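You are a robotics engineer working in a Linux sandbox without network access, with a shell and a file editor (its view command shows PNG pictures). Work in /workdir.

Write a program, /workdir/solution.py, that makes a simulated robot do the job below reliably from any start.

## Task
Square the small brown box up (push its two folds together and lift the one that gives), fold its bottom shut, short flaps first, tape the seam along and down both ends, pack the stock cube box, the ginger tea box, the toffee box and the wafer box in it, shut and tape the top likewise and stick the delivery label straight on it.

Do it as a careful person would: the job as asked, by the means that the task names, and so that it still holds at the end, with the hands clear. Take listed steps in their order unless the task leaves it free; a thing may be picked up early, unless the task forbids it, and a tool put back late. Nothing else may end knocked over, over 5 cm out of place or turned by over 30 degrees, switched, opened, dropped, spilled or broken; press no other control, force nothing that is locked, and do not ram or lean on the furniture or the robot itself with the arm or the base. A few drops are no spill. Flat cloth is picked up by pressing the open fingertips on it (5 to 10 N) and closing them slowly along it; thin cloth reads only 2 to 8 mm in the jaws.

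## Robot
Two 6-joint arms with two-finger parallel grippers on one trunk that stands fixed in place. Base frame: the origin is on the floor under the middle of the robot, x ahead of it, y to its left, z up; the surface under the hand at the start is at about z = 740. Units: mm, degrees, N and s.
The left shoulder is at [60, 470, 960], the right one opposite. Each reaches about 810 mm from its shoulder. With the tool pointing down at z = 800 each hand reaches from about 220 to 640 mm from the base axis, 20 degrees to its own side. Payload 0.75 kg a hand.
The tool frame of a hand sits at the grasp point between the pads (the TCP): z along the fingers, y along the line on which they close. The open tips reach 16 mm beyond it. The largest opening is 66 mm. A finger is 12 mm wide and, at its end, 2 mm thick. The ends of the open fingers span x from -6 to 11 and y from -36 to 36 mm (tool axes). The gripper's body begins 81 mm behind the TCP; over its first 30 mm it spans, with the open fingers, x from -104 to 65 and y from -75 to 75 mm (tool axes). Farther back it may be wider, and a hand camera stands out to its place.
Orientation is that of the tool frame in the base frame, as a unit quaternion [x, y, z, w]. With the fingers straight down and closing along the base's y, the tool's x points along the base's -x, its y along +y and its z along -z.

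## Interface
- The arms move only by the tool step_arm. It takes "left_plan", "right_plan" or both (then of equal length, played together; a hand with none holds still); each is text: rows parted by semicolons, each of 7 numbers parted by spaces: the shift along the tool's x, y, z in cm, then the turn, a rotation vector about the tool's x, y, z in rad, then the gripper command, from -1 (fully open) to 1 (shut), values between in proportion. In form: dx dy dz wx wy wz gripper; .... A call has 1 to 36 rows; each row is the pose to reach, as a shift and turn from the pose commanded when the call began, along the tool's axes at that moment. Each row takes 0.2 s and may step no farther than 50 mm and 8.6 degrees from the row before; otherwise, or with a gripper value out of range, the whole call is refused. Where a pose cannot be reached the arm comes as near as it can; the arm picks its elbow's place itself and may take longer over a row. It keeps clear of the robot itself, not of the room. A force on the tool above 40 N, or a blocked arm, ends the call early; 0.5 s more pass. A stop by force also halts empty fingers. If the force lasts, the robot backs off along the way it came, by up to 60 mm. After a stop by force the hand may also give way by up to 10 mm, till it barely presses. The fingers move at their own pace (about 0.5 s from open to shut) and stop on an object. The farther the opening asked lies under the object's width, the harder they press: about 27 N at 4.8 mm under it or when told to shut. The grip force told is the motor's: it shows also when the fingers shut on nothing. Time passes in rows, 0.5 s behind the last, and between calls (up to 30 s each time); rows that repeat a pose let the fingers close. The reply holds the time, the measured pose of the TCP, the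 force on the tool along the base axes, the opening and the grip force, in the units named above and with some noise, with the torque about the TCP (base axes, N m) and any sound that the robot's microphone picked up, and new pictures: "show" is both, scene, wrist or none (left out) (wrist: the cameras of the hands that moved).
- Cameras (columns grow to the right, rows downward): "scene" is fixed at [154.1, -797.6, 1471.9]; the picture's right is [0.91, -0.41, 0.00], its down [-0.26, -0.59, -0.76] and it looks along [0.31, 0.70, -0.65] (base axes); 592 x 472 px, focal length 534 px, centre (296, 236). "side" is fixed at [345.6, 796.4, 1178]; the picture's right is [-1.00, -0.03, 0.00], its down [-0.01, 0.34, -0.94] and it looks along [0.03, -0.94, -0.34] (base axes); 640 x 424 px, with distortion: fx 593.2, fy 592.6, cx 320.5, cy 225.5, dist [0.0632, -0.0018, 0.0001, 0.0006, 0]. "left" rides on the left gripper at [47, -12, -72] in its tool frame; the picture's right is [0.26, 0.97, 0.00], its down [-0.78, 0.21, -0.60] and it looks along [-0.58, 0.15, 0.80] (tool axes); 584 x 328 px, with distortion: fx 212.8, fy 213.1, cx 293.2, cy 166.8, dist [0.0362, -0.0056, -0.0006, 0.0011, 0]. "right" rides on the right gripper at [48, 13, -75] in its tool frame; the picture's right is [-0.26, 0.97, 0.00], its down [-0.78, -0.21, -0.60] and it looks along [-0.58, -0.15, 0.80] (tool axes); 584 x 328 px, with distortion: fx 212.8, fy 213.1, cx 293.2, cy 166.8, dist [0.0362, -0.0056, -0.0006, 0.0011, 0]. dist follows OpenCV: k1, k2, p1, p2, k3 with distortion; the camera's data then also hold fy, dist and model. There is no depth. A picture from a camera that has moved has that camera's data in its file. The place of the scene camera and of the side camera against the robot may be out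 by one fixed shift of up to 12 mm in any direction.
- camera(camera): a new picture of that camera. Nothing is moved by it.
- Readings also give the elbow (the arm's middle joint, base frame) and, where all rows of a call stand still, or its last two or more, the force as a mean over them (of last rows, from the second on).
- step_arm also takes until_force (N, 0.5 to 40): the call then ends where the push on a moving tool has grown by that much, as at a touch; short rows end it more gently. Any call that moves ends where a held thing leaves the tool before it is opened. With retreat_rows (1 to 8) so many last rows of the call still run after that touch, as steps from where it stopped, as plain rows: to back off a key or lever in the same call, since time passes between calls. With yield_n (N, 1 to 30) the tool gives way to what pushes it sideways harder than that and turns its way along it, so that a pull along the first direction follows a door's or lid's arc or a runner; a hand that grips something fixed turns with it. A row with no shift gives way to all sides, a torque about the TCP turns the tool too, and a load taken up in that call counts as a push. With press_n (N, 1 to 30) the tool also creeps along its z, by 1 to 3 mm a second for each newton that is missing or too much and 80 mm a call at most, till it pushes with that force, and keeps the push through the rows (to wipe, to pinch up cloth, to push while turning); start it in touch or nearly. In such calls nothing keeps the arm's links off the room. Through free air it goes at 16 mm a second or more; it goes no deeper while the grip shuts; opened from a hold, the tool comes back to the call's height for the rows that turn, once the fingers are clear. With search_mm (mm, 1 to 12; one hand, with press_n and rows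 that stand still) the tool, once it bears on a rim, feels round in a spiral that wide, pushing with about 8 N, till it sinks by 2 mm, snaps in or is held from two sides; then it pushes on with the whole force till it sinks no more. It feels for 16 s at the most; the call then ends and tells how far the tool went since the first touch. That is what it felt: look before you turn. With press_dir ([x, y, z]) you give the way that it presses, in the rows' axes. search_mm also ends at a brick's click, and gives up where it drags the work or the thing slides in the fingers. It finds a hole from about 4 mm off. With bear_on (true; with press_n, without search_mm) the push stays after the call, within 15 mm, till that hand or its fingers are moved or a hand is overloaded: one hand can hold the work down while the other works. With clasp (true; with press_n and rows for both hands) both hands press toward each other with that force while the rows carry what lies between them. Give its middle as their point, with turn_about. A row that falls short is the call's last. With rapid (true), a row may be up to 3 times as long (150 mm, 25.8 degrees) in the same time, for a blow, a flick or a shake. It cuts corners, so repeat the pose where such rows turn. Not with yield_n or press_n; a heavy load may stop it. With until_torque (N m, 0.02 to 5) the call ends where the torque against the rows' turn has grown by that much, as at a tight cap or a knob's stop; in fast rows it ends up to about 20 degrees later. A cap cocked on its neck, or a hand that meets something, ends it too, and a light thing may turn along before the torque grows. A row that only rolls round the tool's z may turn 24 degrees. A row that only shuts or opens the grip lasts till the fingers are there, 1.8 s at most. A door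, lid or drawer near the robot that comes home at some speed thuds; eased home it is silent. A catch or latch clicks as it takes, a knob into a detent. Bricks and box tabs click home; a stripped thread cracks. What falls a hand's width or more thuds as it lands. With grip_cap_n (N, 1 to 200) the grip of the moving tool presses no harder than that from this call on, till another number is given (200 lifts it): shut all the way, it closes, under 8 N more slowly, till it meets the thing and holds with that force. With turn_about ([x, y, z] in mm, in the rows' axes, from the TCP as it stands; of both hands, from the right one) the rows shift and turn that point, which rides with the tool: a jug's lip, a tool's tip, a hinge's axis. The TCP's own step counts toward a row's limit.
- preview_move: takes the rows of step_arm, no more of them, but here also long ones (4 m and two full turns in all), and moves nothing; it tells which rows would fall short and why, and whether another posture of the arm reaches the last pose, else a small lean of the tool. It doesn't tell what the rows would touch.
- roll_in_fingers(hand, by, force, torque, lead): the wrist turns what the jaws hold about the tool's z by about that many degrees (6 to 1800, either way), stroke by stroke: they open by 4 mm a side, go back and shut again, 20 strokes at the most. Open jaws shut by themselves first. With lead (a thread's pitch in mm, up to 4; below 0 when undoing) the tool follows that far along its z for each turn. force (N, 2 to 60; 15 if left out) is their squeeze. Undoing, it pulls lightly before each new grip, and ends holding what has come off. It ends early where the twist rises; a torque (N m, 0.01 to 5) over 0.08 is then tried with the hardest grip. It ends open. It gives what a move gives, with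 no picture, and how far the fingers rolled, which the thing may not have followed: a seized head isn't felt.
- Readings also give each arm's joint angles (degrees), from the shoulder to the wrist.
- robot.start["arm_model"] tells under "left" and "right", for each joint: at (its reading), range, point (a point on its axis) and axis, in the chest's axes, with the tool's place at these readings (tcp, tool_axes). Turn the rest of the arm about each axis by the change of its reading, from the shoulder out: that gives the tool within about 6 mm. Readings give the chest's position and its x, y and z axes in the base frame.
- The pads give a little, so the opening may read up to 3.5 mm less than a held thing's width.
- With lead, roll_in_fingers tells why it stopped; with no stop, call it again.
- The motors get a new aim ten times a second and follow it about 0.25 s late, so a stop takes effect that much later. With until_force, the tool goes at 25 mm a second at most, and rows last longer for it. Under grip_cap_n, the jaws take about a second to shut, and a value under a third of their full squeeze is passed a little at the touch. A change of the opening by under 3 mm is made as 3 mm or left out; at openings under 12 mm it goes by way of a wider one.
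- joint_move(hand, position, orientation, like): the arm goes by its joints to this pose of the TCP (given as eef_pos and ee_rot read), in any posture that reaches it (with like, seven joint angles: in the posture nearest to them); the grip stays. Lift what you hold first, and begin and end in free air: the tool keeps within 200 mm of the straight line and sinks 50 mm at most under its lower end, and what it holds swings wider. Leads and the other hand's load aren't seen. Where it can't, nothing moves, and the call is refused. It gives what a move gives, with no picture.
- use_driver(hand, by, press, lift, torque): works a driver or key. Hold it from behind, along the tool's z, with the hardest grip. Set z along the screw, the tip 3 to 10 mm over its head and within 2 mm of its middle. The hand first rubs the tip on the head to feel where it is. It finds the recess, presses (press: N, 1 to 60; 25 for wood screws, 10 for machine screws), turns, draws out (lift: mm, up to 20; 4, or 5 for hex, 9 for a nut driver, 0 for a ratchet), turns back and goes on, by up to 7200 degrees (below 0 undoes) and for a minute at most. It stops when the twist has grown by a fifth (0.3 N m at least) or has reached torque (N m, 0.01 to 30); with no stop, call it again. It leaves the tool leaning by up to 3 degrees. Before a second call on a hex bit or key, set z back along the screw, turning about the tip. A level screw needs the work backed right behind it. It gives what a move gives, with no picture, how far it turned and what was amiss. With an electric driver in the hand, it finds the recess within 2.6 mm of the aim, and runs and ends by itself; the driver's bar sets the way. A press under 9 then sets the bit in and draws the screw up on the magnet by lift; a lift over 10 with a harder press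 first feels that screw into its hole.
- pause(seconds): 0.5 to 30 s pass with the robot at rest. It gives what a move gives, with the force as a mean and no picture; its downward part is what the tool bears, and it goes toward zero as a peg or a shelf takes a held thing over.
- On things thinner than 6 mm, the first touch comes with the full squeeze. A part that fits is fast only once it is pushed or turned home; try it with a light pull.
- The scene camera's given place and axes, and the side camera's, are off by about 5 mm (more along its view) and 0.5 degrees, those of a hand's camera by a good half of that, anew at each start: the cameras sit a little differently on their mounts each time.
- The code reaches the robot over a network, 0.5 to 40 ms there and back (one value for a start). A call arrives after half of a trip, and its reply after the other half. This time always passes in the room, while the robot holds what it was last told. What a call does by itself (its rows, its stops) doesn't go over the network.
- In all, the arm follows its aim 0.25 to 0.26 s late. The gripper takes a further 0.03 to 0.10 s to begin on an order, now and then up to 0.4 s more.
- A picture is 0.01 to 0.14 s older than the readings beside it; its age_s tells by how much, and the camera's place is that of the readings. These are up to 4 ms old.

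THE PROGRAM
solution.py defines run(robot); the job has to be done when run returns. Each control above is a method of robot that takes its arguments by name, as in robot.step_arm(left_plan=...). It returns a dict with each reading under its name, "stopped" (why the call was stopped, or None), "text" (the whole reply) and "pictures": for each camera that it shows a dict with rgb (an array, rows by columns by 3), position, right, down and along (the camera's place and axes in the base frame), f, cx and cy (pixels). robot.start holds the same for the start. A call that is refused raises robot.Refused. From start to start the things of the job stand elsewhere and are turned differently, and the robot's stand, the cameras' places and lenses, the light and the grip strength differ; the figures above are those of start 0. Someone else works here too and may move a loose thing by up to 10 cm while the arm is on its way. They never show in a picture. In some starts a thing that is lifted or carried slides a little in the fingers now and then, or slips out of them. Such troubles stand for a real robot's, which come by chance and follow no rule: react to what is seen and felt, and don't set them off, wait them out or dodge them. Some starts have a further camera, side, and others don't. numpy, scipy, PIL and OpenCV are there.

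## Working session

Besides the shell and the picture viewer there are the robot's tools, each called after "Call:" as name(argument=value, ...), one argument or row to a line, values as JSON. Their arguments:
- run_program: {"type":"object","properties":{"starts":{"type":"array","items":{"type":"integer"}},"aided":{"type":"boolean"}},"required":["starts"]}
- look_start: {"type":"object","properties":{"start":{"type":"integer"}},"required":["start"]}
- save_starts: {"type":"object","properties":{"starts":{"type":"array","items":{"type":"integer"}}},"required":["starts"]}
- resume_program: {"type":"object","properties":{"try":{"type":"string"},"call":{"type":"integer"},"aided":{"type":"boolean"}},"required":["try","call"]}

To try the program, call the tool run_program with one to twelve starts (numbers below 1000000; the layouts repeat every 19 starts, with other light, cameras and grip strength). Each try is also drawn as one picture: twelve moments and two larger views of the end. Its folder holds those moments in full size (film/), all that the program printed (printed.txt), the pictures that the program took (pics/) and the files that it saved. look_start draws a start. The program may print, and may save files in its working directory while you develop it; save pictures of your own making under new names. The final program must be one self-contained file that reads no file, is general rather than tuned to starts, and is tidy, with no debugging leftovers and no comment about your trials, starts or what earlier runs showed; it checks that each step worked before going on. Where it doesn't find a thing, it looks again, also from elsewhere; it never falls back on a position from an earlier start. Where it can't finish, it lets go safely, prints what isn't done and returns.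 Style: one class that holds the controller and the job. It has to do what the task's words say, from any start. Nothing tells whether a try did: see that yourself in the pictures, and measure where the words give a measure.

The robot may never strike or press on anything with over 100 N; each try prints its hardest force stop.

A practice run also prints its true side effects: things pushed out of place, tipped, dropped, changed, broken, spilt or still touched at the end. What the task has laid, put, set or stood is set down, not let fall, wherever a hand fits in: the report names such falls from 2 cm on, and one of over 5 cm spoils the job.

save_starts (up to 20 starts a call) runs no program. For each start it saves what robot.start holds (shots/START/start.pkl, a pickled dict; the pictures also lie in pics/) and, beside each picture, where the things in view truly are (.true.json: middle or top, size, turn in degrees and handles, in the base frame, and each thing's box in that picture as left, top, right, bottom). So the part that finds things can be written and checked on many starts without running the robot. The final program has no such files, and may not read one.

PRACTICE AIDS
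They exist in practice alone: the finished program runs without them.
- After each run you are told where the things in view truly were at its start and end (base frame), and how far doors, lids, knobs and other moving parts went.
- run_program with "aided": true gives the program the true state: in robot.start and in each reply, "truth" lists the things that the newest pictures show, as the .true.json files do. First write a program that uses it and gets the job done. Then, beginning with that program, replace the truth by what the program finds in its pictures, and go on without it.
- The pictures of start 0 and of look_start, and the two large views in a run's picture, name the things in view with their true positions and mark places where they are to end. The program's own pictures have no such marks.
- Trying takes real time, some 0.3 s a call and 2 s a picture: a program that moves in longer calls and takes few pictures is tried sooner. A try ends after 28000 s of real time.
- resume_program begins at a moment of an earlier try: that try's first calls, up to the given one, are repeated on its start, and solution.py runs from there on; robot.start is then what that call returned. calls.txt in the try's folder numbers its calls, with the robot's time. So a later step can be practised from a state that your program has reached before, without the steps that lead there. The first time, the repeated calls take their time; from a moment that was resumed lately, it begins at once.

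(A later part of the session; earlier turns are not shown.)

```bash
cd /workdir && cat src/g_job.py
```

```text
    # -------------------------------------------------------------- making the box

    def box(self):
        return box_pose(self.stance, self.known[self.stance])

    def crease(self, flap):
        return hinge(flap, 0, self.known[self.stance][3])

    def squaring(self, x, ignore=()):
        """Both hands' ways for squaring a flat carton that lies at x, and their merit."""
        ignore = (*ignore, 'box', 'table')
        stops = [(heel / 3 + abs(slant - 30) / 4, heel, slant, side) for heel in (0, 10) for slant in (30, 20, 12, 36) for side in (1, -1)]
        stop, left = self.choose('left', partial(squaring_stop, x), stops, ignore, 0)
        lifts = [(abs(y) / 10, y, side) for y in (0, -35, 35) for side in (1, -1)]
        lift, right = self.choose('right', partial(squaring_lift, x), lifts, ignore, OPEN)
        return {'left': stop, 'right': lift}, min(left, right)

    def standing(self, x, ignore=()):
        options = [(abs(along) / 5 + abs(abs(slant) - 20) / 8, along, slant, side)
                   for along in (0, -25, 25) for slant in (-30, -15, 0, 15, 22, 30, 37) for side in (1, -1)]
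        return self.choose('right', partial(standing_up, x, box_pose('inverted', self.bench - CREEP)), options, (*ignore, 'box'), 50)

    def turning(self, x, filling, ignore=()):
        def script(hand, turn, rolls):
            return turning_over(hand, box_pose('inverted', x), box_pose('upright', filling), turn, rolls[hand])
        options = [(abs(left - 100) / 8 + right / 3, turn, dict(left=left, right=right))
                   for turn in (1, -1) for left in (100, 75, 125, 150) for right in (0, 12)]
        return self.choose_both(script, options, (0, OPEN), ignore)

    def sliding(self, stance, x, place, ignore=()):
        def script(hand, along, pitches):
            return clasping(hand, box_pose(stance, x), box_pose(stance, place), 36 if stance == 'upright' else -30, along,
                            pitches[hand])
        options = [(abs(along) / 10 + (left + right - 18) / 4, along, dict(left=left, right=right))
                   for along in (0, -30) for left in (9, 28) for right in (9, 28)]
        return self.choose_both(script, options, (OPEN, OPEN), ignore)

    def closing(self, B, crease, ignore=()):
        options = [((turn - 38) / 1.5, side, turn) for side in (1, -1) for turn in (38, 46, 54)]
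        return self.choose('left', partial(holding_long, B, crease), options, ('box', *ignore), OPEN)

    def course(self, stance, x, grip, ignore=()):
        """The tool's way when it tapes a box that stands at x, and its merit."""
        way = [taping(box_pose(stance, x), *step) @ grip for steps in taping_steps(stance, grip).values() for step in steps]
        return way, self.rate('right', way, ('box', 'tape gun', *ignore), 22, gun_balls(grip))[0]

    def choose_places(self):
        """Chooses where the box is shut and where it is filled."""
        def for_filling(x):
            yield min(2 * gap(footprint(x), fixed), (x[0] - self.table[0]) / 2 - 25)
            yield self.turning(x, x, GOODS)[1] + 14

        def for_shutting(x):
            yield 2 * min(gap(footprint(x), fixed), gap(footprint(x - CREEP), fixed))
            yield (x[0] - self.table[0]) / 2 - 27
            yield self.course('upright', x, gun_grip(11), GOODS)[1] + 11
            yield self.course('inverted', x, gun_grip(11), GOODS)[1] + 11
            yield self.closing(box_pose('upright', x), hinge(LEFT), GOODS)[1] + 8
            yield self.sliding('upright', self.filling, x, GOODS)[1] + 12
        fixed = self.obstacles(('box', 'stand', 'shoulders', *GOODS))
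        shifts = [(np.linalg.norm(shift) / 8, FILLING + shift) for shift in itertools.product((0, -15, 15, 30), (0, 15, 30, 45), (0, 6))]
        (self.filling,), _ = self.best(shifts, lambda x: least(for_filling(x)))
        shifts = [(np.linalg.norm(np.multiply(shift, [1, .7, 2])) / 10, BENCH + shift)
                  for shift in itertools.product((0, 10, -10, 20, -20, 30), (0, -20, -40, -60, 20), (0, -4, -8, -12, 4))]
        (self.bench,), _ = self.best(shifts, lambda x: least(for_shutting(x)))

    def choose_drag(self):
        """Where to press on the flat carton and how to draw it so that it can be squared and stood up."""
        def merits(along, pull):
            x = dragged(flat, along, pull)
            if pull.any():
                yield 3 * (gap(flat_solids(x)[0], fixed) - min(room, 20)) + 30
                yield 3 * (x[0] - min(flat[0], self.table[0] + 105)) + 30
            yield self.standing(squared(x), GOODS)[1] + 6
            yield self.squaring(x, GOODS)[1] + (2 if pull.any() else 8)
        fixed, flat = self.obstacles(('box', 'stand', 'shoulders', *GOODS)), self.known['flat']
        room = gap(flat_solids(flat)[0], fixed)
        drags = [(4 + far / 20, along, rot(UP, toward) @ EX * far)
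                 for along in (-130, 0, 130) for far in (40, 70, 100) for toward in range(0, 360, 45)]
        return self.best([(0, 0, 0 * EX)] + drags, lambda *o: least(merits(*o)))[0]

    def make_room(self, place):
        """Moves the goods that the box or the left hand would hit, if the carton is squared at this place."""
        def free(name, x):
            solid, = goods_solids(name, x)
            return gap(solid, areas) > 10 and all((block_distance(c, solid) - r).min() > 8 for c, r in lanes)
        areas = [footprint(self.bench - CREEP, 10), footprint(self.filling, 45)]
        areas += flat_solids(place) if np.abs(place - self.known['flat']).max() > 1 else []
        ways = [ways['left'] for ways, _ in (self.squaring(place), self.sliding('upright', self.filling, self.bench, GOODS),
                                             *[self.turning(x, self.filling, GOODS) for x in (self.bench, self.filling)])]
        paths = [self.rate('left', way, ('box', 'table', *GOODS), 0)[1] for way in ways]
        lanes = [self.balls('left', path, 0) for path in paths if path is not None]
        for name in sorted(GOODS, key=lambda name: -self.known[name][1]):
            if not free(name, self.known[name]):
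                self.shift_goods(name, [x for x in self.free_spots(name) if free(name, x)])

    def lay_out(self):
        """Clears the work place, and draws the flat carton to where both hands get at it."""
        self.choose_places()
        for _ in range(4):
            flat = self.see('right', 'flat')
            along, pull = self.choose_drag()
            self.make_room(dragged(flat, along, pull))
            if not pull.any():
                return
            way, _ = self.choose('right', partial(dragging, flat, along, pull), [(0, 0), (0, 60), (0, -60)], ('box', 'table'), 0)
            self.opening['right'] = 0
            self.reach('right', way, ('box', 'table'))
            for leg, mm in ((way[1], 12), (way[2], 2), (way[3:], 6)):
                self.move({'right': leg}, mm=mm)

    def square(self):
        self.lay_out()
        ways, _ = self.squaring(self.see('right', 'flat'))
        stop, lift = ways.values()
        self.together(ways, (0, OPEN), ('box', 'table'))
        if not self.unmoved('right', 'flat'):
            raise Trouble('the box has been moved')
        self.both(ways, 1, 1, 8)
        self.move({'right': lift[2]}, mm=3)
        self.move({'right': lift[3:7]}, mm=4)
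        self.move({'right': lift[7:9]}, mm=8)
        self.move({'left': stop[2:5], 'right': lift[8:11]}, mm=6)
        self.move({'right': lift[11]}, mm=5)
        if self.pressing('right', -UP) < 2:
            raise Trouble('the fold has not risen')
        self.move({'left': stop[5:]}, mm=15)
        self.move({'right': lift[12:]}, mm=8)
        self.note('tube', squared(self.known['flat']))
        if abs(self.see('right', 'tube')[3]) > 30:
            raise Trouble('the box has sprung back')

    def stand_up(self):
        """Stands the tube on its top flaps, so that its bottom is up."""
        way, _ = self.standing(self.known['tube'])
        self.opening['right'] = OPEN
        self.park('left')
        self.reach('right', way, ('box',))
        self.move({'right': way[1]}, mm=12)
        if not 1 < self.jaws('right', 0) < 12:
            self.jaws('right', OPEN)
            raise Trouble('the fingers missed the flap')
        self.move({'right': way[2:6]}, mm=12, deg=4)
        self.jaws('right', 50)
        self.move({'right': way[6]})
        self.note('inverted', np.r_[self.bench - CREEP, .7 * self.known['tube'][3], np.zeros(4)])
        self.see('right', 'inverted')

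    def turn_over(self):
        if self.turning(self.see('right', 'inverted'), self.filling)[1] < 3:
            self.slide(self.filling)
        ways, _ = self.turning(self.known['inverted'], self.filling)
        self.together(ways, (0, OPEN))
        self.both(ways, 1, 1, 12)
        self.settle(*SIDE)
        for first, last, mm in ((2, 2, 4), (3, 16, 12), (17, 17, 5), (18, 19, 8)):
            self.both(ways, first, last, mm)
        self.note('inverted', np.r_[self.filling, self.known['inverted'][3:]])
        if self.taped(0):
            raise Trouble('the box has not turned over')
        self.note('upright', np.r_[self.filling, np.zeros(5)])

    def slide(self, place):
        """Both hands clasp the standing box and slide it to a place, unless it stands there."""
        x = self.known[self.stance]
        if np.linalg.norm(x[:2] - place[:2]) > 20 or abs(x[2] - place[2]) > 7:
            ways, _ = self.sliding(self.stance, x, place)
            self.together(ways, (OPEN, OPEN))
            self.both(ways, 1, 1, 12)
            self.settle(*SIDE)
            self.both(ways, 2, 2, 4)
            self.both(ways, 3, 6, 7)
            self.note(self.stance, np.r_[place, x[3:]])
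            self.see('right', self.stance)

    def bend_long_flaps(self, script, rest):
        ways = {hand: script(hand, self.box()) for hand in SIDE}
        self.together(ways, (OPEN, OPEN))
        self.both(ways, 1, 99, 7)
        self.note_flaps({LEFT: rest, RIGHT: rest})
        self.see('right', 'upright')

    # -------------------------------------------------------------- packing

    def next_goods(self):
        """The first of the goods still to be packed that lies, or can be laid, where the right hand can take it."""
        for name in GOODS:
            if name not in self.packed.values():
                if self.handy(name, self.known[name]) > GOOD:
                    return name
                spots = [x for x in self.free_spots(name) if self.handy(name, x) > GOOD]
                if spots:
                    self.shift_goods(name, spots)
                    return name
        raise Trouble('the right hand cannot get at the goods')

    def pack(self):
        def way_in(row, tilt, turn):
            end = packing(self.box(), half, column, row, tilt) @ pose(R=rot(UP, turn)) @ grip
            return [shifted(end, self.box()[:3, :3] @ [-x * column, -y * row, z]) for x, y, z in ((10, 25, 200), (2, 2, 35), (0, 0, 2))]
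        if self.see('right', 'upright')[[4 + LEFT, 4 + RIGHT]].mean() > -10:
            self.bend_long_flaps(spreading, -25)
        name = self.next_goods()
        grip = self.lift_goods('right', name, PACKING_GRIPS)
        half = goods_solids(name, self.known[name])[0][1]
        column = 1 if GOODS[name][1][2] > 35 else -1
        options = [(abs(tilt - 15) / 2 - row, row, tilt, turn) for row in (1, -1) if (column, row) not in self.packed
                   for tilt in (12, 15, 18, 21) for turn in (0, 180)]
        opening = min(2 * half[1] + 9, OPEN)
        (row, *rest), _ = self.best(options, lambda *o: self.rate('right', way_in(*o), ('table',), opening)[0])
        self.put('right', way_in(row, *rest), opening, 'upright')
        middle = self.known['upright'][:2]
        if not self.spot([self.picture('right')], name, middle - [110, 75], middle + [110, 75], [0]):
            raise Trouble('the %s is not in the box' % name)
        self.packed[column, row] = name

    # -------------------------------------------------------------- shutting and taping

    def fold(self, flap, along):
        script = partial(folding, self.box(), self.crease(flap), along, flap in (NEAR, FAR))
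        options = [(abs(slant) / 2, side, slant) for side in (1, -1) for slant in (0, 8, -8, 16, -16)]
        way, _ = self.choose('right', script, options, ('box',), 0)
        self.opening['right'] = 0
        self.reach('right', way, ('box',))
        self.move({'right': way[1]}, mm=15)
        self.move({'right': way[2:]}, mm=7)
        return way

    def note_flaps(self, angles):
        self.note(self.stance, with_flaps(self.known[self.stance], angles))

    def fold_in(self):
        """Folds the short upper flaps, and the left one over them so that it keeps them down."""
        lowest = self.known[self.stance][[4 + LEFT, 4 + RIGHT]].min()
        if lowest < -8:
            self.bend_long_flaps(partial(raising, start=lowest), 5)
        self.slide(self.bench)
        self.park('left')
        for flap in (NEAR, FAR, NEAR, FAR):
            if self.known[self.stance][4 + flap] < 52:
                way = self.fold(flap, 0)
                self.move({'right': [way[-3], shifted(way[-3], 100 * UP)]})
                self.note_flaps({flap: 68})
                self.see('right', self.stance, otherwise={flap: 10})
        if self.known[self.stance][[4 + NEAR, 4 + FAR]].min() < 45:
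            raise Trouble('the short flaps do not stay folded')
        self.slide(self.bench)
        fold, _ = self.choose('left', partial(folding_left, self.box(), self.crease(LEFT)),
                              [(0, 0, 0), (5, -10, 7), (10, -20, 14), (15, -30, 20)], ('box',), OPEN)
        hold = holding_short(self.box())
        self.together({'left': fold, 'right': hold}, (OPEN, OPEN))
        self.move({'right': hold[1]})
        self.move({'right': hold[2]}, mm=6)
        self.move({'left': fold[1]}, mm=15)
        self.move({'left': fold[2:6]}, mm=7)
        self.move({'right': [shifted(hold[2], 30 * UP), back(shifted(hold[2], 30 * UP), 100)]})
        self.move({'left': fold[6:9]}, mm=7)
        self.move({'left': fold[9:] + [shifted(fold[-1], [-30, 190, 30])]})
        self.note_flaps({NEAR: 85, FAR: 85, LEFT: 43})
        self.see('right', self.stance)

    def shut(self):
        """Folds the upper flaps as far as they are still open, and leaves the left hand holding them down."""
        if self.known[self.stance][4 + LEFT] < 30:
            self.fold_in()
        standing = self.known[self.stance][4 + RIGHT] < 75
        if standing:
            self.fold(RIGHT, -55)
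            self.note_flaps({RIGHT: 90})
            self.busy = {'right'}
        hold, _ = self.closing(self.box(), self.crease(LEFT))
        self.opening['left'] = OPEN
        self.reach('left', hold, ('box',))
        self.move({'left': hold[1:]}, mm=7)
        if standing:
            self.move({'right': shifted(self.aim('right'), self.box()[:3, :3] @ [0, -60, 100])})
        self.busy = {'left'}
        self.note_flaps(dict.fromkeys(range(4), 90))
        if self.see('right', self.stance, otherwise={RIGHT: 45})[4 + RIGHT] < 70:
            raise Trouble('the long flaps are not down')

    def see_gun(self):
        """Finds how the gun sits between the jaws: roughly by its colours, then by its edges."""
        def gun(s):
            return shifted(about([2, 0, 4], UP, s[4]) @ about([2, 0, 4], EY, s[0]), s[1:4]) @ inv(gun_grip(11))

        def misfit(s, width):
            pixels = project(view, self.mount['right'], apply(gun(s), GUN_EDGES))
            misses = map_coordinates(to_edge, pixels.T[::-1], order=1, cval=1.3 * width)
            return ((s / [20, 3, 2, 3, 1.5]) ** 2).sum() - np.exp(-(misses / width) ** 2).sum()
        view = self.picture('right')
        slopes = [cv2.Sobel(1000 * view['logs'], -1, *axis).astype(np.int16) for axis in ((1, 0), (0, 1))]
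        to_edge = cv2.distanceTransform(255 - cv2.Canny(*slopes, 110, 260, L2gradient=True), cv2.DIST_L2, 0)
        rough = self.search([view], lambda s: gun_model(self.at('right') @ gun(s)),
                            [np.r_[a, 2, 0, 0, 1] for a in range(-42, 31, 6)], [3, 3, 2, 0, 0])
        fits = [rough + [a, x + a / 2, y, z + a, 0] for a in range(-8, 9, 2) for x, y, z in itertools.product((-2, 0, 2), repeat=3)]
        for width, count in ((5, 14), (3, 8), (1.7, 4)):
            fits = sorted(fits, key=partial(misfit, width=width))[:count]
            fits = [minimize(misfit, s, width, options=dict(eps=.03, maxiter=25)).x for s in fits]
        found = min(fits, key=partial(misfit, width=1.7))
        self.grip = inv(gun((found if misfit(found, 1.7) < -.3 * len(GUN_EDGES) else rough) * [1, 1, 1, 1, 0]))

    def take_gun(self):
        """Brings the gun to the far end of the box, and tells whether it sits well enough in the hand to tape with."""
        course = partial(self.course, self.stance, self.known[self.stance])
        self.see('right', 'tape gun')
        costs = {slant: 38 - slant - course(gun_grip(slant))[1] for slant in (15, 11, 7)}
        options = [(cost + abs(aside - 76) / 10 - turn / 8 + nearer / 15, slant, aside, turn, nearer)
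                   for slant, cost in costs.items() for aside in (76, 60) for turn in (0, -20, -40) for nearer in (0, 50, 100)]
        self.take('right', 'tape gun', lambda *o: gun_picking(self.known['tape gun'], *o), options, 22, 44, 100)
        G = lying(self.known['tape gun'], GUN_HEIGHT)
        self.grip = inv(G) @ self.aim('right') @ pose((inv(self.aim('right')) @ self.at('right'))[:3, 3] * [1, 0, 1])
        self.load['right'], self.held['right'] = np.r_[inv(self.grip)[:3, 3], 4.5], gun_balls(self.grip)
        self.move({'right': self.holding['right'][1][3:]}, mm=8, deg=3)
        self.reach('right', course(self.grip)[0], ('box',))
        self.see_gun()
        return any(path[0, 4] * self.wanted['right'][4] > 0 and self.ease(path) > 3 for path in self.ways('right', course(self.grip)[0]))

    def roll(self, steps, mm=6, pried=0):
        grip = about(self.grip[:3, 3], UP, pried) @ self.grip
        self.move({'right': [taping(self.box(), *step) @ grip for step in steps]}, mm=mm, deg=3)

    def roll_on(self, steps):
        """Sets the roller against an end of the box, firmly enough for the tape to take, and rolls to the last step."""
        end = np.sign(steps[0][0])
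        self.roll(steps[:-1], mm=4)
        deeper = np.clip(10 - self.pressing('right', -end * self.box()[:3, 0]), -5, 6)
        self.roll([(x - end * deeper, *rest) for x, *rest in steps[-2:]], mm=4)

    def cut(self, steps, width):
        """Tips the blade into the tape. A gun that pries the jaws open beyond this width has tipped that far by itself."""
        self.heard = ''
        for deeper in (0, 4, 8):
            if 'snap' not in self.heard:
                pried = np.clip(4.7 * (self.reading['right_width'] - width), 0, 18)
                self.roll([(x + deeper, *rest) for x, *rest in steps], pried=pried)

    def tape(self):
        """Runs the gun up the far end, along the seam and down the near end, and cuts the tape there."""
        for _ in range(2):
            if self.take_gun():
                break
            self.put_back('right')
        else:
            raise Trouble('the tape gun keeps slipping')
        steps, width = taping_steps(self.stance, self.grip), self.reading['right_width']
        self.roll(steps['come'], mm=10)
        self.roll_on(steps['up'])
        self.roll(steps['over'])
        self.see_gun()
        steps = taping_steps(self.stance, self.grip)
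        self.roll(steps['start'])
        aside, _ = self.choose('left', partial(holding_aside, self.aim('left'), self.box()),
                               [(turn / 2, turn) for turn in range(0, 33, 8)], ('box',))
        self.move({'left': aside[1:]}, mm=10)
        self.roll(steps['along'])
        self.roll(steps['round'])
        self.see_gun()
        self.roll_on(steps['down'])
        self.cut(steps['cut'], width)
        self.roll(steps['off'], mm=10)
        self.move({'left': [aside[2], back(aside[2], 100)]})
        self.busy.clear()
        self.put_back('right')
        if 'snap' not in self.heard:
            raise Trouble('the tape was not cut')

    def taped(self, end):
        """Whether a picture shows tape down the far (1) or the near end (-1) of the box, or along its seam (0)."""
        B = self.box()
        points = np.linspace([113.5 * end, 0, 43], [113.5 * end, 0, 21], 6) if end else np.linspace([-95, 0, TOP], [95, 0, TOP], 20)
        places = self.viewpoints('right', apply(B, points.mean(0)), (170, 270), (30, 55) if end else (0, 35), ('box',),
                                 heading(-end * B[:3, 0]) + np.array([-35, 35]) if end else (0, 360), 22, 1000)
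        if not len(places):
            raise Trouble('the tape is not to be seen')
        self.opening['right'] = OPEN
        self.travel('right', min(places, key=lambda q: np.abs(q - self.wanted['right']).sum()))
        view = self.picture('right')
        pixels = np.array([project(view, self.camera(view), apply(B, points + y * EY)) for y in (-7, 7, -52, 52)]).T[::-1]
        hue = map_coordinates(cv2.blur(view['layers'][0] - view['layers'][1], (3, 3)), pixels, order=1)
        light = np.log(map_coordinates(view['layers'][2], pixels, order=1) + .02)
        visible = map_coordinates(view['colours'] != COLOURS.index('hidden'), pixels, order=0).all(1)
        browner, brighter = (shade[:, :2].min(1) - shade[:, 2:].max(1) for shade in (hue, light))
        self.log('HUE', end, fmt(100 * browner[visible]), fmt(100 * brighter[visible]))
        return ((browner > .12) | (brighter > .1))[visible].sum() > .8 * max(visible.sum(), len(points) / 2)

    def seal(self):
        folded = self.known[self.stance][4 + RIGHT] > 30
        self.see('right', self.stance, otherwise={LEFT: 45, RIGHT: 45} if folded else None)
        self.shut()
        self.tape()
        if not all(self.taped(end) or self.taped(end) for end in (1, 0, -1)):
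            raise Trouble('the tape has gaps')

    # -------------------------------------------------------------- the label

    def labelling(self):
        """The left hand's ways to peel the label off and to lay it on the box, the label's place there, and their merit."""
        def ways(turn, side, aside):
            grip, place = label_grip(turn, side), self.box() @ pose([0, aside, TOP])
            return peeling(lying(self.known['feeder'], FEEDER_HEIGHT), grip), laying(place, grip), place

        def merit(*option):
            return least(self.rate('left', way, (touched,), 26)[0] for way, touched in zip(ways(*option), ('feeder', 'box')))
        option, found = self.best([(abs(turn + 15) / 5 + aside / 10, turn, side, aside)
                                   for turn in (0, -15, -25, -35, -45) for side in (1, -1) for aside in (0, 12, 25)], merit)
        return *ways(*option), found

    def peel(self):
        """Takes the label from its feeder; the box makes way if it has to."""
        self.see('left', 'feeder')
        if self.labelling()[3] < GOOD:
            self.see('right', 'upright')
            self.slide(self.filling)
        way = self.labelling()[0]
        self.opening['left'] = 26
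        self.reach('left', way, ('feeder',))
        self.settle('left')
        self.move({'left': way[1]}, mm=6)
        self.jaws('left', 0)
        self.move({'left': way[2:]}, mm=6)
        self.pinch = inv(lying(self.known['feeder'], FEEDER_HEIGHT)) @ way[1]
        self.picture('left')

    def label(self):
        if self.pinch is None:
            self.peel()
        self.busy = {'left'}
        self.see('right', 'upright')
        places = [(aside / 10, self.box() @ pose([0, aside, TOP])) for aside in (0, 12, 25)]
        (place,), _ = self.best(places, lambda place: self.rate('left', laying(place, self.pinch), ('box',))[0])
        lay = laying(place, self.pinch)
        self.reach('left', lay, ('box',))
        self.move({'left': lay[1:3]}, mm=6, deg=3)
        self.dab(place, [38])
        self.opening['left'] = 14
        self.move({'left': [lay[3], lay[3]]})
        self.move({'left': lay[4]}, mm=4)
        self.move({'left': lay[5]})
        self.busy.clear()
        self.move({'right': shifted(self.aim('right'), 35 * UP)})
        self.dab(place, [14, -14, -42])
        self.move({'right': shifted(self.aim('right'), 60 * UP)})
        self.note('label', [*place[:2, 3], heading(place[:, 0])])
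        self.see('right', 'label')

    def dab(self, place, spots):
        """Presses the label on at some spots along it, and stays on the last."""
        way, _ = self.choose('right', partial(dabbing, place, spots), [(0, 1), (0, -1)], ('box',), 36)
        self.opening['right'] = 36
        self.reach('right', way, ('box',))
        self.move({'right': way[1:]}, mm=6)

    # -------------------------------------------------------------- the whole job

    def let_go(self):
        """Draws both hands back from whatever they touch, and sets down what they hold."""
        self.busy.clear()
        for hand in SIDE:
            width = self.reading[hand + '_width']
            if self.lost(hand):
                name = self.unload(hand)
                self.note(name, np.r_[self.at(hand)[:2, 3], self.known[name][2:]])
                self.jaws(hand, OPEN, grip_cap_n=200)
            elif hand not in self.holding and width > self.opening[hand] + 1.5:
                self.jaws(hand, min(width + 25, OPEN), grip_cap_n=200)
            ways = [shifted(back(self.at(hand), far), up * UP) for far, up in ((50, 40), (0, 60), (50, 0))]
            ways = [T for T in ways if self.follow(hand, self.wanted[hand], [T], [6]) is not None]
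            if ways and self.clearance(hand, self.wanted[hand])[0] < 20:
                self.move({hand: ways[0]}, mm=10)
        for hand in list(self.holding):
            self.put_back(hand)
        for hand in SIDE:
            self.park(hand)

    def steps(self):
        return [('find the things', self.survey), ('square the box', self.square), ('stand it up', self.stand_up),
                ('shut and tape its bottom', self.seal), ('turn it over', self.turn_over),
                *[('pack the %s of the goods' % count, self.pack) for count in ('first', 'second', 'third', 'last')],
                ('shut and tape the top', self.seal), ('stick the label on', self.label), ('clear the hands', self.let_go)]

    def attempt(self, what, step):
        try:
            step()
            return True
        except (Trouble, self.robot.Refused) as trouble:
            print('Could not %s: %s.' % (what, trouble))
            return False

    def work(self):
        steps = self.steps()
        for k, (what, step) in enumerate(steps):
            for _ in range(3):
                if self.attempt(what, step):
                    break
                self.attempt('let go', self.let_go)
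            else:
                print('Not done: %s.' % ', '.join(what for what, _ in steps[k:]))
                return
        print('The box is packed, taped and labelled.')
```

```bash
cd /workdir && cat src/c_ctrl.py
```

```text
BEST, GOOD, WORST = 27, 8, -25
PACKING_GRIPS = [(pitch / 4 - 2, pitch, 0, side) for pitch in (8, 15) for side in (1, -1)]
SHIFTING_GRIPS = [(abs(pitch) / 8 + abs(roll) / 1.5, pitch, roll, side) for pitch in (0, 12, -12, 24, -24, 36)
                  for roll in (0, 9, -9, 17, -17, 23, -23, 28, -28) for side in (1, -1)]


def least(merits):
    """The least of some merits; once one is hopeless, the rest are not worked out."""
    found = BEST
    for merit in merits:
        found = min(found, merit)
        if found < WORST:
            break
    return found


def crossing(a, b):
    """The corners of a joint path from a to b. Where the wrist comes straight, no other joint moves."""
    if a[4] * b[4] >= 0:
        return [a, b]
    straight = a + (b - a) * a[4] / (a[4] - b[4])
    return [a, *[straight + np.sign(a[4]) * bend * np.eye(6)[4] for bend in (.16, .035, -.095, -.16)], b]


class Trouble(Exception):
    """A step could not be done."""


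class Packer:
    """The two arms, what is known of the table, and the job."""

    def __init__(self, robot):
        self.robot = robot
        self.reading = robot.start
        self.random = np.random.default_rng(0)
        # Calibration: joint offsets, shift of the arm's base, pose of the camera on the hand.
        self.offset = {h: np.zeros(6) for h in SIDE}
        self.base = {h: np.zeros(3) for h in SIDE}
        self.mount = dict(MOUNT)
        self.cast = {}
        # Control: wanted joint readings, their last direction, a correction, and the pose last commanded.
        self.wanted = {h: self.joints(h) for h in SIDE}
        self.way = {h: np.zeros(6) for h in SIDE}
        self.trim = {h: np.zeros(6) for h in SIDE}
        self.load = {h: np.zeros(4) for h in SIDE}
        self.command = {h: forward(h, q - lag(h, q, 0, self.load[h])) for h, q in self.wanted.items()}
        self.opening = {h: OPEN for h in SIDE}
        self.adrift = set()
        # The room: each thing's numbers and blocks, balls round what each hand holds, and the hands that are at work.
        self.known = {}
        self.stance = 'flat'
        self.table = None
        self.solids = {'stand': [block(pose(), [-200, -800, 700], [175, 800, 836])],
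                       'shoulders': [block(pose(p), [-90, -90, -150], [80, 90, 50]) for p in SHOULDER.values()]}
        self.held = {h: np.zeros((0, 4)) for h in SIDE}
        self.holding = {}
        self.busy = set()
        self.heard = ''
        # The job: where the box is shut and where it is filled, how gun and label are held, and what is packed.
        self.bench = self.filling = self.grip = self.pinch = None
        self.packed = {}

    # -------------------------------------------------------------- where the arms are

    def joints(self, hand):
        return np.radians(np.delete(self.reading[hand + '_joint angles'], 2))

    def tool(self, hand, q):
        return shifted(forward(hand, q + self.offset[hand]), self.base[hand])

    def at(self, hand):
        return self.tool(hand, self.joints(hand))

    def aim(self, hand):
        return self.tool(hand, self.wanted[hand])

    def pressing(self, hand, direction):
        """How far a hand is held back from its aim: about 2 mm for each newton."""
        return (self.aim(hand) - self.at(hand))[:3, 3] @ direction

    def postures(self, hand, T):
        found = [q - self.offset[hand] for q in inverse(hand, shifted(T, -self.base[hand]))]
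        return [q for q in found if (q > JOINT_LOW).all() and (q < JOINT_HIGH).all()]

    def balls(self, hand, path, opening=None, held=None):
        """Centres (postures x balls x 3) and radii of the balls round an arm, its hand and its load."""
        if opening is None:
            opening = self.reading[hand + '_width'] if hand in self.holding else self.opening[hand]
        points, _, R = chain(hand, np.atleast_2d(path) + self.offset[hand])
        points = points + self.base[hand]
        local = np.vstack([hand_balls(hand, opening), self.held[hand] if held is None else held])
        share = np.linspace(.15, 1, 6)[:, None]
        fore = points[:, 4:5] + share * (points[:, 2:3] - points[:, 4:5])
        centres = points[:, 5:6] + local[:, :3] @ R.transpose(0, 2, 1)
        return np.concatenate([centres, fore], 1), np.r_[local[:, 3], [36] * 6]

    def obstacles(self, ignore=()):
        return [solid for name in self.solids if name not in ignore for solid in self.solids[name]]

    def arm_gap(self, hand, path):
        """For each posture, the distance to the other arm."""
        (centres, radii), (theirs, sizes) = self.balls(hand, path), self.balls(OTHER[hand], self.wanted[OTHER[hand]])
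        square = (centres ** 2).sum(-1)[..., None] + (theirs[0] ** 2).sum(-1) - 2 * centres @ theirs[0].T
        return ((np.sqrt(np.maximum(square, 0)) - sizes).min(-1) - radii).min(1)

    def clearance(self, hand, path, ignore=(), opening=None, held=None):
        """For each posture, the least distance to the table, the things on it and the other arm."""
        centres, radii = self.balls(hand, path, opening, held)
        room = np.full(centres.shape[:2], 999.0) if 'table' in ignore else centres[..., 2] - TABLE
        for solid in self.obstacles(ignore):
            room = np.minimum(room, block_distance(centres, solid))
        room = (room - radii).min(1)
        return room if 'arm' in ignore else np.minimum(room, self.arm_gap(hand, path) - 15)

    # -------------------------------------------------------------- planning

    def follow(self, hand, q, poses, counts):
        """The joint path from q along straight lines through poses, or None if the arm cannot follow."""
        path, start = [q], self.tool(hand, q)
        for T, count in zip(poses, counts):
            done, step = 0.0, 1 / count
            while done < 1 - 1e-9:
                found = self.postures(hand, between(start, T, min(1, done + step)))
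                found = [f for f in found if np.abs(f - path[-1]).max() < .25]
                if found:
                    path.append(found[0])
                    done, step = done + step, min(2 * step, 1 / count)
                elif step * count > .2:
                    step /= 2
                else:
                    return None
            start = T

    @staticmethod
    def counts(start, poses, mm, deg):
        steps = [apart(A, B) for A, B in zip([start] + poses, poses)]
        return [max(1, math.ceil(max(far / mm, turn / deg))) for far, turn in steps]

    def ways(self, hand, poses):
        """The joint paths, one for each posture of the wrist that can do it, through these poses."""
        counts = self.counts(poses[0], poses[1:], 30, 7)
        paths = [self.follow(hand, q, poses[1:], counts) for q in self.postures(hand, poses[0])]
        return [p for p in paths if p is not None]

    @staticmethod
    def ease(path):
        """Degrees to spare along a path: to the joint ends, a stretched elbow and a straight wrist."""
        return math.degrees(min((path - JOINT_LOW).min(), (JOINT_HIGH - path).min(), path[:, 2].min() - .4,
                                np.abs(path[:, 4]).min() + .05))

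    def rate(self, hand, poses, ignore=(), opening=None, held=None):
        """The merit (BEST at most) of the best joint path through poses, and that path."""
        best = (-999, None)
        for path in self.ways(hand, poses):
            ease, room = self.ease(path), self.clearance(hand, path, (*ignore, 'arm'), opening, held).min()
            merit = min(ease, 15) + min(room, 12) + 4 * min(ease - 4, 0) + 4 * min(room - 1, 0)
            merit -= .3 * np.abs(path[0] - self.wanted[hand]).sum()
            best = max(best, (merit, path), key=lambda r: r[0])
        return best

    @staticmethod
    def best(options, merit):
        """Of options (cost, ...), the one whose merit less its cost is greatest, without its cost; and its merit."""
        score, found = -9999, (None, -999)
        for cost, *option in sorted(options, key=lambda o: o[0]):
            if score >= BEST - 2 - cost:
                break
            value = merit(*option)
            if value - cost > score:
                score, found = value - cost, (option, value)
        return found

    def choose(self, hand, script, options, ignore=(), opening=None):
        """The poses that a script gives for the best of its options, and their merit."""
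        option, merit = self.best(options, lambda *o: self.rate(hand, script(*o), ignore, opening)[0])
        return script(*option), merit

    def route(self, hand, start, goal):
        """Corners of a joint path between two postures that keeps clear of everything and does not tip the load."""
        ends, scale = np.array([start, goal]), np.array([500, 500, 400, 200, 250, 120])
        at_ends = self.clearance(hand, ends)

        def length(a, b):
            return np.linalg.norm((a - b) * scale, axis=-1)

        def lever(path):
            return np.abs(np.cross(self.load[hand][:3], chain(hand, path)[2][:, 2])[:, 1]).max()

        def free(a, b):
            path = np.vstack([np.linspace(c, d, int(length(c, d) / 12) + 2) for c, d in itertools.pairwise(crossing(a, b))])
            if lever(path) > max(lever(ends) + 1, 16):
                return False
            needed = np.minimum((at_ends - 2 + .15 * length(path[:, None], ends)).min(1), 22)
            return (self.clearance(hand, path) >= needed).all()

        if free(start, goal):
            return [start, goal]
        trees = [[[start]], [[goal]]]
        for attempt in range(1200):
            mine, theirs = trees[attempt % 2], trees[1 - attempt % 2]
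            branch = mine[self.random.integers(len(mine))]
            new = branch[-1] + self.random.uniform(0, .4) * (theirs[0][0] - branch[-1])
            new = new + (self.random.normal(size=6) - [0, 1, .5, 0, 0, 0]) * self.random.uniform(20, 110) / scale
            new = np.clip(new, np.maximum(JOINT_LOW, [-1, -.9, .5, -9, -9, -9]), np.minimum(JOINT_HIGH, [1.8, 9, 2.7, 9, 9, 9]))
            if abs(new[4]) < .2 or not free(branch[-1], new):
                continue
            mine.append(branch + [new])
            nearest = min(theirs, key=lambda b: length(b[-1], new) * self.random.uniform(.6, 1))
            if free(new, nearest[-1]):
                corners = (mine[-1] + nearest[::-1])[::1 - 2 * (attempt % 2)]
                short = [0]
                while short[-1] < len(corners) - 1:
                    short.append(next(k for k in range(len(corners) - 1, short[-1], -1)
                                      if k == short[-1] + 1 or free(corners[short[-1]], corners[k])))
                return [corners[k] for k in short]
        raise Trouble('the %s arm has no free way' % hand)

    # -------------------------------------------------------------- moving

    def call(self, control, **arguments):
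        reply = getattr(self.robot, control)(**arguments)
        if 'clock' in reply:
            self.reading = reply
        self.heard += ''.join(line for line in reply['text'].split('\n') if line.startswith('heard'))
        return reply

    def play(self, paths, **options):
        """Plays joint paths of equal length, aiming past sag and friction. After a mere jolt it goes on."""
        first = stops = 0
        while first < len(next(iter(paths.values()))):
            plans = {hand + '_plan': self.rows(hand, path[first:first + 36]) for hand, path in paths.items()}
            reply = self.call('step_arm', **plans, **options)
            astray = 'out of reach' in reply['text'] or any(np.abs(self.joints(h) - self.wanted[h]).max() > 1.2 for h in paths)
            if not reply['stopped'] and not astray:
                first += 36
                continue
            jolt = re.search(r'row (\d+).*(held thing left|passed its limit)', reply['text'])
            first, stops = first + (int(jolt[1]) - 1 if jolt else 0), stops + 1
            harmless = jolt and stops < 3 and all(not self.lost(hand) and apart(self.at(hand), self.tool(hand, path[first]))[0] < 30
                                                  for hand, path in paths.items())
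            for hand in paths:
                q = self.wanted[hand] = self.joints(hand)
                self.command[hand] = forward(hand, q - .5 * lag(hand, q, 0, self.load[hand]))
                self.anchor(hand)
            if not harmless:
                raise Trouble('a move ended early: %s' % (reply['stopped'] or 'the arm could not follow'))

    def anchor(self, hand):
        """Rows build on the last command, which a stop leaves in doubt: this sets it outright, where the robot allows it."""
        aim = self.wanted[hand] - lag(hand, self.wanted[hand], 0, self.load[hand])
        T = forward(hand, aim)
        try:
            self.call('joint_move', hand=hand, position=T[:3, 3].tolist(), like=np.insert(np.degrees(aim), 2, 0).tolist(),
                      orientation=Rotation.from_matrix(T[:3, :3]).as_quat().tolist())
            self.command[hand], self.way[hand], self.trim[hand] = T, np.zeros(6), np.zeros(6)
            self.adrift.discard(hand)
        except self.robot.Refused:
            self.adrift.add(hand)

    def rows(self, hand, path):
        origin, rows = inv(self.command[hand]), []
        for q in path:
            self.way[hand] = np.clip(self.way[hand] + np.degrees(q - self.wanted[hand]) / .1, -1, 1)
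            self.wanted[hand] = q
            self.trim[hand] = self.trim[hand] * (self.trim[hand] * self.way[hand] > 0)
            aim = forward(hand, q + self.trim[hand] - lag(hand, q, self.way[hand], self.load[hand]))
            far, turn = apart(self.command[hand], aim)
            self.command[hand] = between(self.command[hand], aim, 1 / max(far / 49, turn / 8.4, 1))
            step = origin @ self.command[hand]
            row = [*step[:3, 3] / 10, *rotvec(step[:3, :3]), 1 if hand in self.holding else 1 - 2 * self.opening[hand] / OPEN]
            rows.append(' '.join('%.6f' % v for v in row))
        return ';'.join(rows)

    def move(self, targets, mm=24, deg=5, **options):
        """Moves hands along straight lines, each to a pose or through a list of poses, mm and deg a row."""
        targets = {h: [T] if isinstance(T, np.ndarray) else list(T) for h, T in targets.items()}
        counts = np.max([self.counts(self.aim(h), T, mm, deg) for h, T in targets.items()], 0)
        paths = {h: [self.wanted[h]] for h in targets}
        for leg, count in enumerate(counts):
            for count in (count, 2 * count, 4 * count):
                legs = {h: self.follow(h, paths[h][-1], [T[leg]], [count]) for h, T in targets.items()}
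                if any(p is None for p in legs.values()):
                    raise Trouble('a move is out of reach')
                if len({len(p) for p in legs.values()}) == 1:
                    break
            for hand, path in legs.items():
                paths[hand] += list(path[1:]) + [path[-1]] * (max(map(len, legs.values())) - len(path))
        self.play({h: p[1:] for h, p in paths.items()}, **options)

    def travel(self, hand, goal):
        """Takes an arm round whatever is in its way to a posture, more slowly if it carries something.

        With a load that would tip, the wrist changes sides where the forearm is level.
        """
        self.trim[hand], ends, path = np.zeros(6), [self.wanted[hand], goal], []
        if self.load[hand][:3].any() and ends[0][4] * goal[4] < 0:
            ends[1:1] = [np.r_[.3, -.35, 2.15, np.sign(q[3:5]) * [1.57, .2], .5 - 1.57 * np.sign(q[3])] for q in ends]
        stops = [q for a, b in zip(ends[::2], ends[1::2]) for q in self.route(hand, a, b)]
        for a, b in [leg for pair in itertools.pairwise(stops) for leg in itertools.pairwise(crossing(*pair))]:
            poses = [forward(hand, q) for q in np.linspace(a, b, 13)]
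            far, turn = 12 * np.max([apart(*pair) for pair in itertools.pairwise(poses)], 0)
            count = math.ceil(max(far / 36, turn / 6.8, np.abs(a - b).max() / .2, .5) / (.65 if hand in self.holding else 1))
            shares = (.3, *range(1, count), count - .3) if np.delete(a - b, 4).any() else ()
            path += [a + (b - a) * k / count for k in (*shares, count)]
        self.play({hand: path + [goal]})
        if hand in self.adrift:
            self.anchor(hand)

    def park(self, hand):
        rest = pose([300, 450 * SIDE[hand], 1090], rot(EY, -25) @ DOWN)
        postures = [q for roll in range(0, 360, 45) for q in self.postures(hand, rest @ pose(R=rot(UP, roll)))]
        self.travel(hand, min(postures, key=lambda q: np.abs(q - self.wanted[hand]).sum()))

    def reach(self, hand, poses, ignore=()):
        """Travels to the first of some poses, in the posture from which the rest are best followed."""
        merit, path = self.rate(hand, poses, ignore)
        if merit < WORST:
            raise Trouble('the %s hand cannot get at its work' % hand)
        if OTHER[hand] not in self.busy and self.arm_gap(hand, path).min() < 50:
            self.park(OTHER[hand])
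        self.travel(hand, path[0])

    def settle(self, *hands):
        """Makes up for what friction still holds the joints back."""
        for hand in hands:
            error = self.wanted[hand] - self.joints(hand)
            self.trim[hand] = self.trim[hand] + np.where(error * self.way[hand] > 0, error, 0)
        self.play({h: [self.wanted[h]] for h in hands})

    def jaws(self, hand, opening, rows=2, **options):
        self.opening[hand] = opening
        self.play({hand: [self.wanted[hand]] * rows}, **options)
        return self.reading[hand + '_width']
```

```bash
cd /workdir && cat src/b_ways.py src/b_box.py
```

```text
# ------------------------------------------------------------------ how the hands do each thing

def descent(T):
    return [shifted(T, 110 * UP), shifted(T, 42 * UP), T]


def goods_grip(half, pitch, roll, side):
    """A grip across one of the goods, in its frame. If it is rolled, the lower fingertip nudges it first."""
    R = rot(EX, roll) @ axes(lean(side * EX, pitch), x=side * EX)
    return tip([-side * np.clip(pitch, -9, 9), 8 * sin(roll), max(half[2] - 18, 33 * abs(sin(roll)) + 2 - half[2])], R)


def goods_picking(solid, *grip):
    T = solid[0] @ goods_grip(solid[1], *grip)
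    above = shifted(back(T, 80), 30 * UP)
    return [above, back(T, 42), T, shifted(T, 25 * UP), above]


def gun_grip(slant):
    return tip([slant / 2 - 42.5, -18, -18], axes(lean(EX, slant), y=-EY))


def gun_picking(x, slant, aside, turn, nearer):
    """The gun is gripped, drawn round, and rolled up on its sole: lifted as it lies, it would tip between the jaws."""
    G, grip = lying(x + [-nearer, 0, turn], GUN_HEIGHT), gun_grip(slant)
    way = [G @ about([148, -57, -29], rot(UP, -aside) @ EY, a) @ grip for a in (0, 17, 34, 51, 68)]
    lifted = about(way[-1][:3, 3], rot(UP, x[2] + turn - aside) @ EY, 10) @ way[-1]
    return descent(lying(x, GUN_HEIGHT) @ grip) + way + [shifted(lifted, 60 * UP)]


def dragging(x, along, pull, turn):
    """The shut right hand presses on the flat carton, so far along from its middle, and draws it over the table."""
    return [tip(apply(lying(x), [along, 0, z]) + share * pull, rot(UP, turn) @ axes(lean(EX, 8), x=EY))
            for share, z in ((0, 55), (0, 16), (0, -1), (1, -1), (1, 55))]


def dragged(x, along, pull):
    """Where that leaves the carton, which trails behind the finger."""
    turned = x[2] + math.degrees(pull @ lying(x)[:3, 1] * along / (along ** 2 + 110 ** 2))
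    return np.r_[(apply(lying(x), along * EX) + pull - rot(UP, turned) @ EX * along)[:2], turned]


def squaring_stop(x, heel, slant, side):
    """The shut left hand at the flat carton's left fold: above, down on the table, following the rising wall, off."""
    F = lying(x) @ pose([-185, 0, 0])
    steps = [(-14, 55, slant), (-12, -2, slant), (-5, 8, slant), (26, 14, 36), (45, 27, 43), (14, 32, 43), (-75, 125, 43)]
    return [F @ tip([u, 0, z], rot(EX, heel) @ axes(lean(EX, a), x=side * EY)) for u, z, a in steps]


def squaring_lift(x, y, side):
    """The open right hand: one pad pushes the right fold and lifts it, then both tips bend the tube past square."""
    def arc(angle, pivot, radius, height=0.0):
        return pivot + radius * cos(angle), height + (radius - height) * sin(angle)
    steps = [(383, 70), (383, 3), (356, 3.5), *[arc(a, 207, 150, 3.5) for a in (6, 12, 20, 30)],
             arc(45, 211, 150, 3.5), arc(60, 211, 150, 3.5), arc(75, 242, 148), arc(90, 268, 146), arc(90, 270, 142),
             arc(105, 272, 139), arc(120, 274, 140), arc(135, 276, 142),
             *[arc(a, 275, 152) for a in (125, 113, 101, 90)], (300, 160), (320, 215)]
    F = lying(x) @ pose([-191, 0, 0])
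    return [F @ tip([u, y, z], axes(lean(-EX, 6), y=side * EX), 33 * side) for u, z in steps]


def squared(x):
    """The tube that squaring makes of a flat carton."""
    return np.r_[apply(lying(x), [4, 0, 0])[:2], x[2] + 90, 13, np.zeros(4)]


def standing_up(x, B, along, slant, side):
    """A pinch on the upper one of the tube's bottom flaps, and the way that stands the tube at B by it."""
    L, flap = box_pose('tube', x), hinge(RIGHT, 0, x[3]) @ pose([0, along, 30])
    lifting, hanging = (flap @ pose(R=rot(EY, a)) @ tip([0, 0, 0], axes(lean(-EY, slant), y=side * EX)) for a in (-18, 0))
    way = [(L, 880, 0), (between(L, B, .4), 935, .5), (B, 925, 1), (B, B[2, 3], 1)]
    way = [pose([*T[:2, 3], z], T[:3, :3]) @ between(lifting, hanging, share) for T, z, share in way]
    return [back(L @ lifting, 65), L @ lifting, *way, back(way[-1], 80)]


def folding(B, crease, along, short, side, slant):
    """The shut hand folds a flap by bearing on its edge with the fingers' flank; a short one far past level."""
    steps = [(a, 36, sink, 77) for a, sink in ((-3, -40), (-3, -4), (3, 8), (15, 8), (30, 6), (45, 5), (60, 4))]
    steps += [(76, 18, 3, 76)] + ([(92, 5, 2, 72), (112, 5, 2, 68), (130, 5, 2, 66)] if short else [(91, -15, 8, 74)])
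    poses = []
    for angle, tilt, sink, radius in steps:
        point = rot(EY, angle) @ [0, along, radius] - rot(EY, max(angle, tilt + 23)) @ [4.5, 0, 22] - sink * UP
        poses.append(B @ crease @ tip(point, rot(EY, tilt) @ axes(lean(EY, slant), y=side * EX)))
    return poses


def folding_left(B, crease, along, turn):
    """The open left hand, nearly level, folds the left flap by its edge and draws back."""
    steps = [(-4, 4, -35), (-4, 4, -4), (0, 5, 8), (15, 11, 9), (30, 16, 7), (45, 19, 6), (60, 23, 5), (76, 27, 4),
             (92, 31, 4), (76, 27, 4), (60, 23, 5), (50, 20, -20), (25, 30, -55)]
    return [B @ crease @ pose(rot(EY, a) @ [0, along, 76] - sink * UP, rot(UP, turn) @ axes(lean(EX, 90 - pitch), x=UP))
            @ pose([13.5, 0, 6]) for a, pitch, sink in steps]


def holding_short(B):
    """The open right hand holds both short flaps down: a tip on the far one, a flank on the near one."""
    return [B @ tip([x, -36, z], axes(lean(EX, 25), x=EY), 33) for x, z in ((52, 170), (52, 80), (48, 43))]


def holding_long(B, crease, side, turn):
    """The open left hand closes the left flap and ends with a fingertip on each long flap."""
    R = rot(UP, turn) @ axes(lean(-EY, 48), y=side * EX)
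    return [B @ tip(apply(crease, rot(EY, a) @ [-3, 5, radius]) + z * UP, R, 33 * side)
            for a, radius, z in ((36, 56, 45), (36, 56, 2), (60, 56, -2), (75, 56, -5), (90, 56, -22), (90, 53, -38))]


def holding_aside(start, B, turn):
    """The left hand leaves the seam to the gun and holds the box beside it."""
    R = rot(UP, turn) @ axes(lean(-EY, 55), y=np.sign(start[:3, 1] @ B[:3, 0]) * EX)
    return [start, shifted(start, 50 * UP)] + [B @ tip([40 - turn, 59 + turn / 8, TOP + z], R) for z in (25, -38)]


def taping(B, x, z, slope, askew=0, heel=0):
    """The gun's pose with its roller at x, z on the seam and its length sloping by so many degrees."""
    R = rot(EX, -heel) @ axes(-EY, x=EX * cos(slope) - UP * sin(slope)) @ rot(EY, askew)
    return B @ pose([x, 1, z] - R @ ROLLER, R)


def taping_steps(stance, grip):
    """The roller's steps: to the far end, up it, over the edge, along the seam, round, down the near end, cutting, off.

    The jaws bear little twist, so on each end the gun points at the wall as nearly as table and stand allow.
    """
    askew = max(0, math.degrees(math.asin(grip[0, 2])) - 7)
    first, last = ((16, 0, 0), (16, 0, 0)) if stance == 'inverted' else ((14, 0, 4), (18, 0, 10))
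    return dict(come=[(142, 70, 142), (134, 16, 142)], up=[(130, 16, 142), (110, 16, 142), (110, 56, 142)],
                over=[(112, 86, 136), (105, 80, 112)], start=[(103, 77, 108), (101, 58, 102), (54, 58, 102)], along=[(-90, 58, 102)],
                round=[(-108, 61, 98, askew / 2), *[(-128, 66, a, askew) for a in (84, 70, 56)], (-127, 65, 28), (-128, 62, *first)],
                down=[(-129, 58, *first), (-109, 58, *first), (-109, 22, *last)], cut=[(-113, 14, 44), (-112, 5, 56, askew / 3)],
                off=[(-141, 7, 56, askew / 3), (-150, 50, 56, askew / 3)])


def clasping(hand, B, E, z, along, pitch):
    """An open hand lies against a long wall, its large camera up, and goes with the box from B to E."""
    steps = [(B, 35, 25), (B, 10, 0), (B, -2, 0), (pose(E[:3, 3], between(B, E, .3)[:3, :3]), -2, 0), (E, -2, 0), (E, 14, 0),
             (E, 34, 60)]
    return [F @ tip([along, SIDE[hand] * (78.5 + away), z + up], axes(lean(-SIDE[hand] * EY, 90 - pitch), x=-UP))
            for F, away, up in steps]


def turning_over(hand, B, E, turn, roll):
    """One hand's part in turning the box over from B to E: the right holds with spread fingers, the shut left is a pivot."""
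    def at(F, angle, away):
        point, inward = [0, SIDE[hand] * (78.5 + away), -22], -SIDE[hand] * EY
        R = axes(lean(inward, 90 - 9 * cos(angle)), x=rot(EY, -turn * roll) @ UP) if hand == 'right' else \
            rot(EY, -turn * angle) @ axes(lean(inward, 82), x=rot(EY, turn * (angle - roll)) @ -UP)
        return F @ pose(R=rot(EY, turn * angle)) @ tip(point, R)
    high = [pose([*between(B, E, .5)[:2, 3], 942], between(B, E, .6 + k / 30)[:3, :3]) for k in range(13)]
    return [at(B, 0, away) for away in (28, 8, -6.5)] + [at(F, 15 * k, -6.5) for k, F in enumerate(high)] \
        + [at(shifted(E, z * UP), 180, away) for z, away in ((20, -6.5), (0, -6.5), (0, 12), (45, 34))]


def spreading(hand, B):
    """An open hand hooks over a long flap and bends it outward."""
    inward = -SIDE[hand] * EY
    return [B @ tip(apply(hinge(2 - SIDE[hand], a), [0, 0, 77]) + 14 * lean(inward, 68) + 6 * lean(inward, 158) + z * UP,
                    axes(lean(inward, 50), x=-UP))
            for a, z in ((0, 40), (0, 4), (-3, -6), (-20, -6), (-40, -4), (-58, -3), (-35, 5), (-20, 50))]


def raising(hand, B, start):
    """An open hand pushes a long flap that leans outward by start nearly upright: farther, it would bar the short ones."""
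    return [B @ tip(apply(hinge(2 - SIDE[hand], a), [-away, 0, 55]), axes(lean(-SIDE[hand] * EY, 70), x=-UP))
            for a, away in ((start - 5, 30), (start, 4), (-8, 4), (9, 4), (-12, 35))]


def packing(B, half, column, row, tilt):
    """The pose of one of the goods as it touches the box's floor, tipped on its inner edge."""
    edge = pose([52.5 * column, row * (68 - 2 * half[1]), -45], rot(EX, row * tilt))
    return B @ edge @ pose([0, row * half[1], half[2]])


def label_grip(turn, side):
    """The pinch on the label's free end, in the label's frame."""
    return tip([-43, 0, 0], rot(UP, turn) @ axes(lean(EX, 72), y=side * UP))


def peeling(L, grip):
    return [L @ shifted(grip, d) for d in ([-45, 0, 2], [0, 0, 0], [-15, 0, 12], [-50, 0, 30], [-110, 0, 70], [-110, 0, 120])]


def laying(L, grip):
    """The drooping label is drawn backward onto its place; then the open fingers rise and leave it."""
    def at(x, z, pitch):
        return L @ pose([x, 0, z]) @ about([-43, 0, 0], EY, pitch) @ grip
    return [at(16, 95, 12), at(10, 45, 16), at(0, 9, 24), at(0, 13, 24), back(at(0, 13, 24), 22),
            shifted(back(at(0, 13, 24), 100), 100 * EY)]


def dabbing(L, spots, side):
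    return [L @ tip([x, 0, z], axes(lean(-EX, 15), y=side * EY)) for x in spots for z in (28, -6, 28)][:-1]

# ------------------------------------------------------------------ the box

FAR, LEFT, NEAR, RIGHT = range(4)
OVER = pose(R=rot(EY, 180))
BOX_HEIGHT = {'inverted': 866.3, 'upright': 792.5}
TOP = 53.5
BENCH, FILLING = np.array([365., -135, -22]), np.array([370., -235, 0])
CREEP = np.array([0, -10, -5])      # how the light, empty box shifts while its short flaps pull it square


def hinge(side, angle=0.0, skew=0.0):
    """An upper flap in the frame of the standing box: x inward, y along its crease, z along the flap."""
    x, y, z = rot(UP, 90 * side) @ ([76.75, 0, 51] if side % 2 else [111.75, 0, 47])
    turn = 180 + 90 * side - (0 if side % 2 else skew)
    return pose([x + y * sin(skew), y * cos(skew), z], rot(UP, turn) @ rot(EY, angle))


def box_pose(stance, x):
    """The frame of the squared box: in its middle, x along the seam, z through the end that is worked on."""
    if stance == 'tube':
        return lying(x, TABLE + 1.75 + 76.75 * cos(x[3])) @ pose(R=axes(-EX, y=-UP))
    return lying(x, BOX_HEIGHT[stance])


def box_solids(stance, x):
    """Walls and flaps of the squared box. x: its place and heading, its skew, and how far its flaps are folded."""
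    B, solids = box_pose(stance, x), []
    for side in range(4):
        half = 110 if side % 2 else 74
        wall = B @ hinge(side, 0, x[3])
        below = (51 if side % 2 else 47) * 2 + (3 if stance == 'upright' else 76)
        solids.append(block(wall, [-1.75, -half - 1, -below], [1.75, half + 1, 0]))
        solids.append(block(wall @ pose(R=rot(EY, x[4 + side])), [-1.75, -half, 0], [1.75, half, 76]))
    return solids


def with_flaps(x, angles):
    return np.r_[x[:4], [angles.get(flap, x[4 + flap]) for flap in range(4)]]


def footprint(x, margin=0):
    return block(lying(x), [-114 - margin, -79 - margin, 0], [114 + margin, 79 + margin, 60])
```

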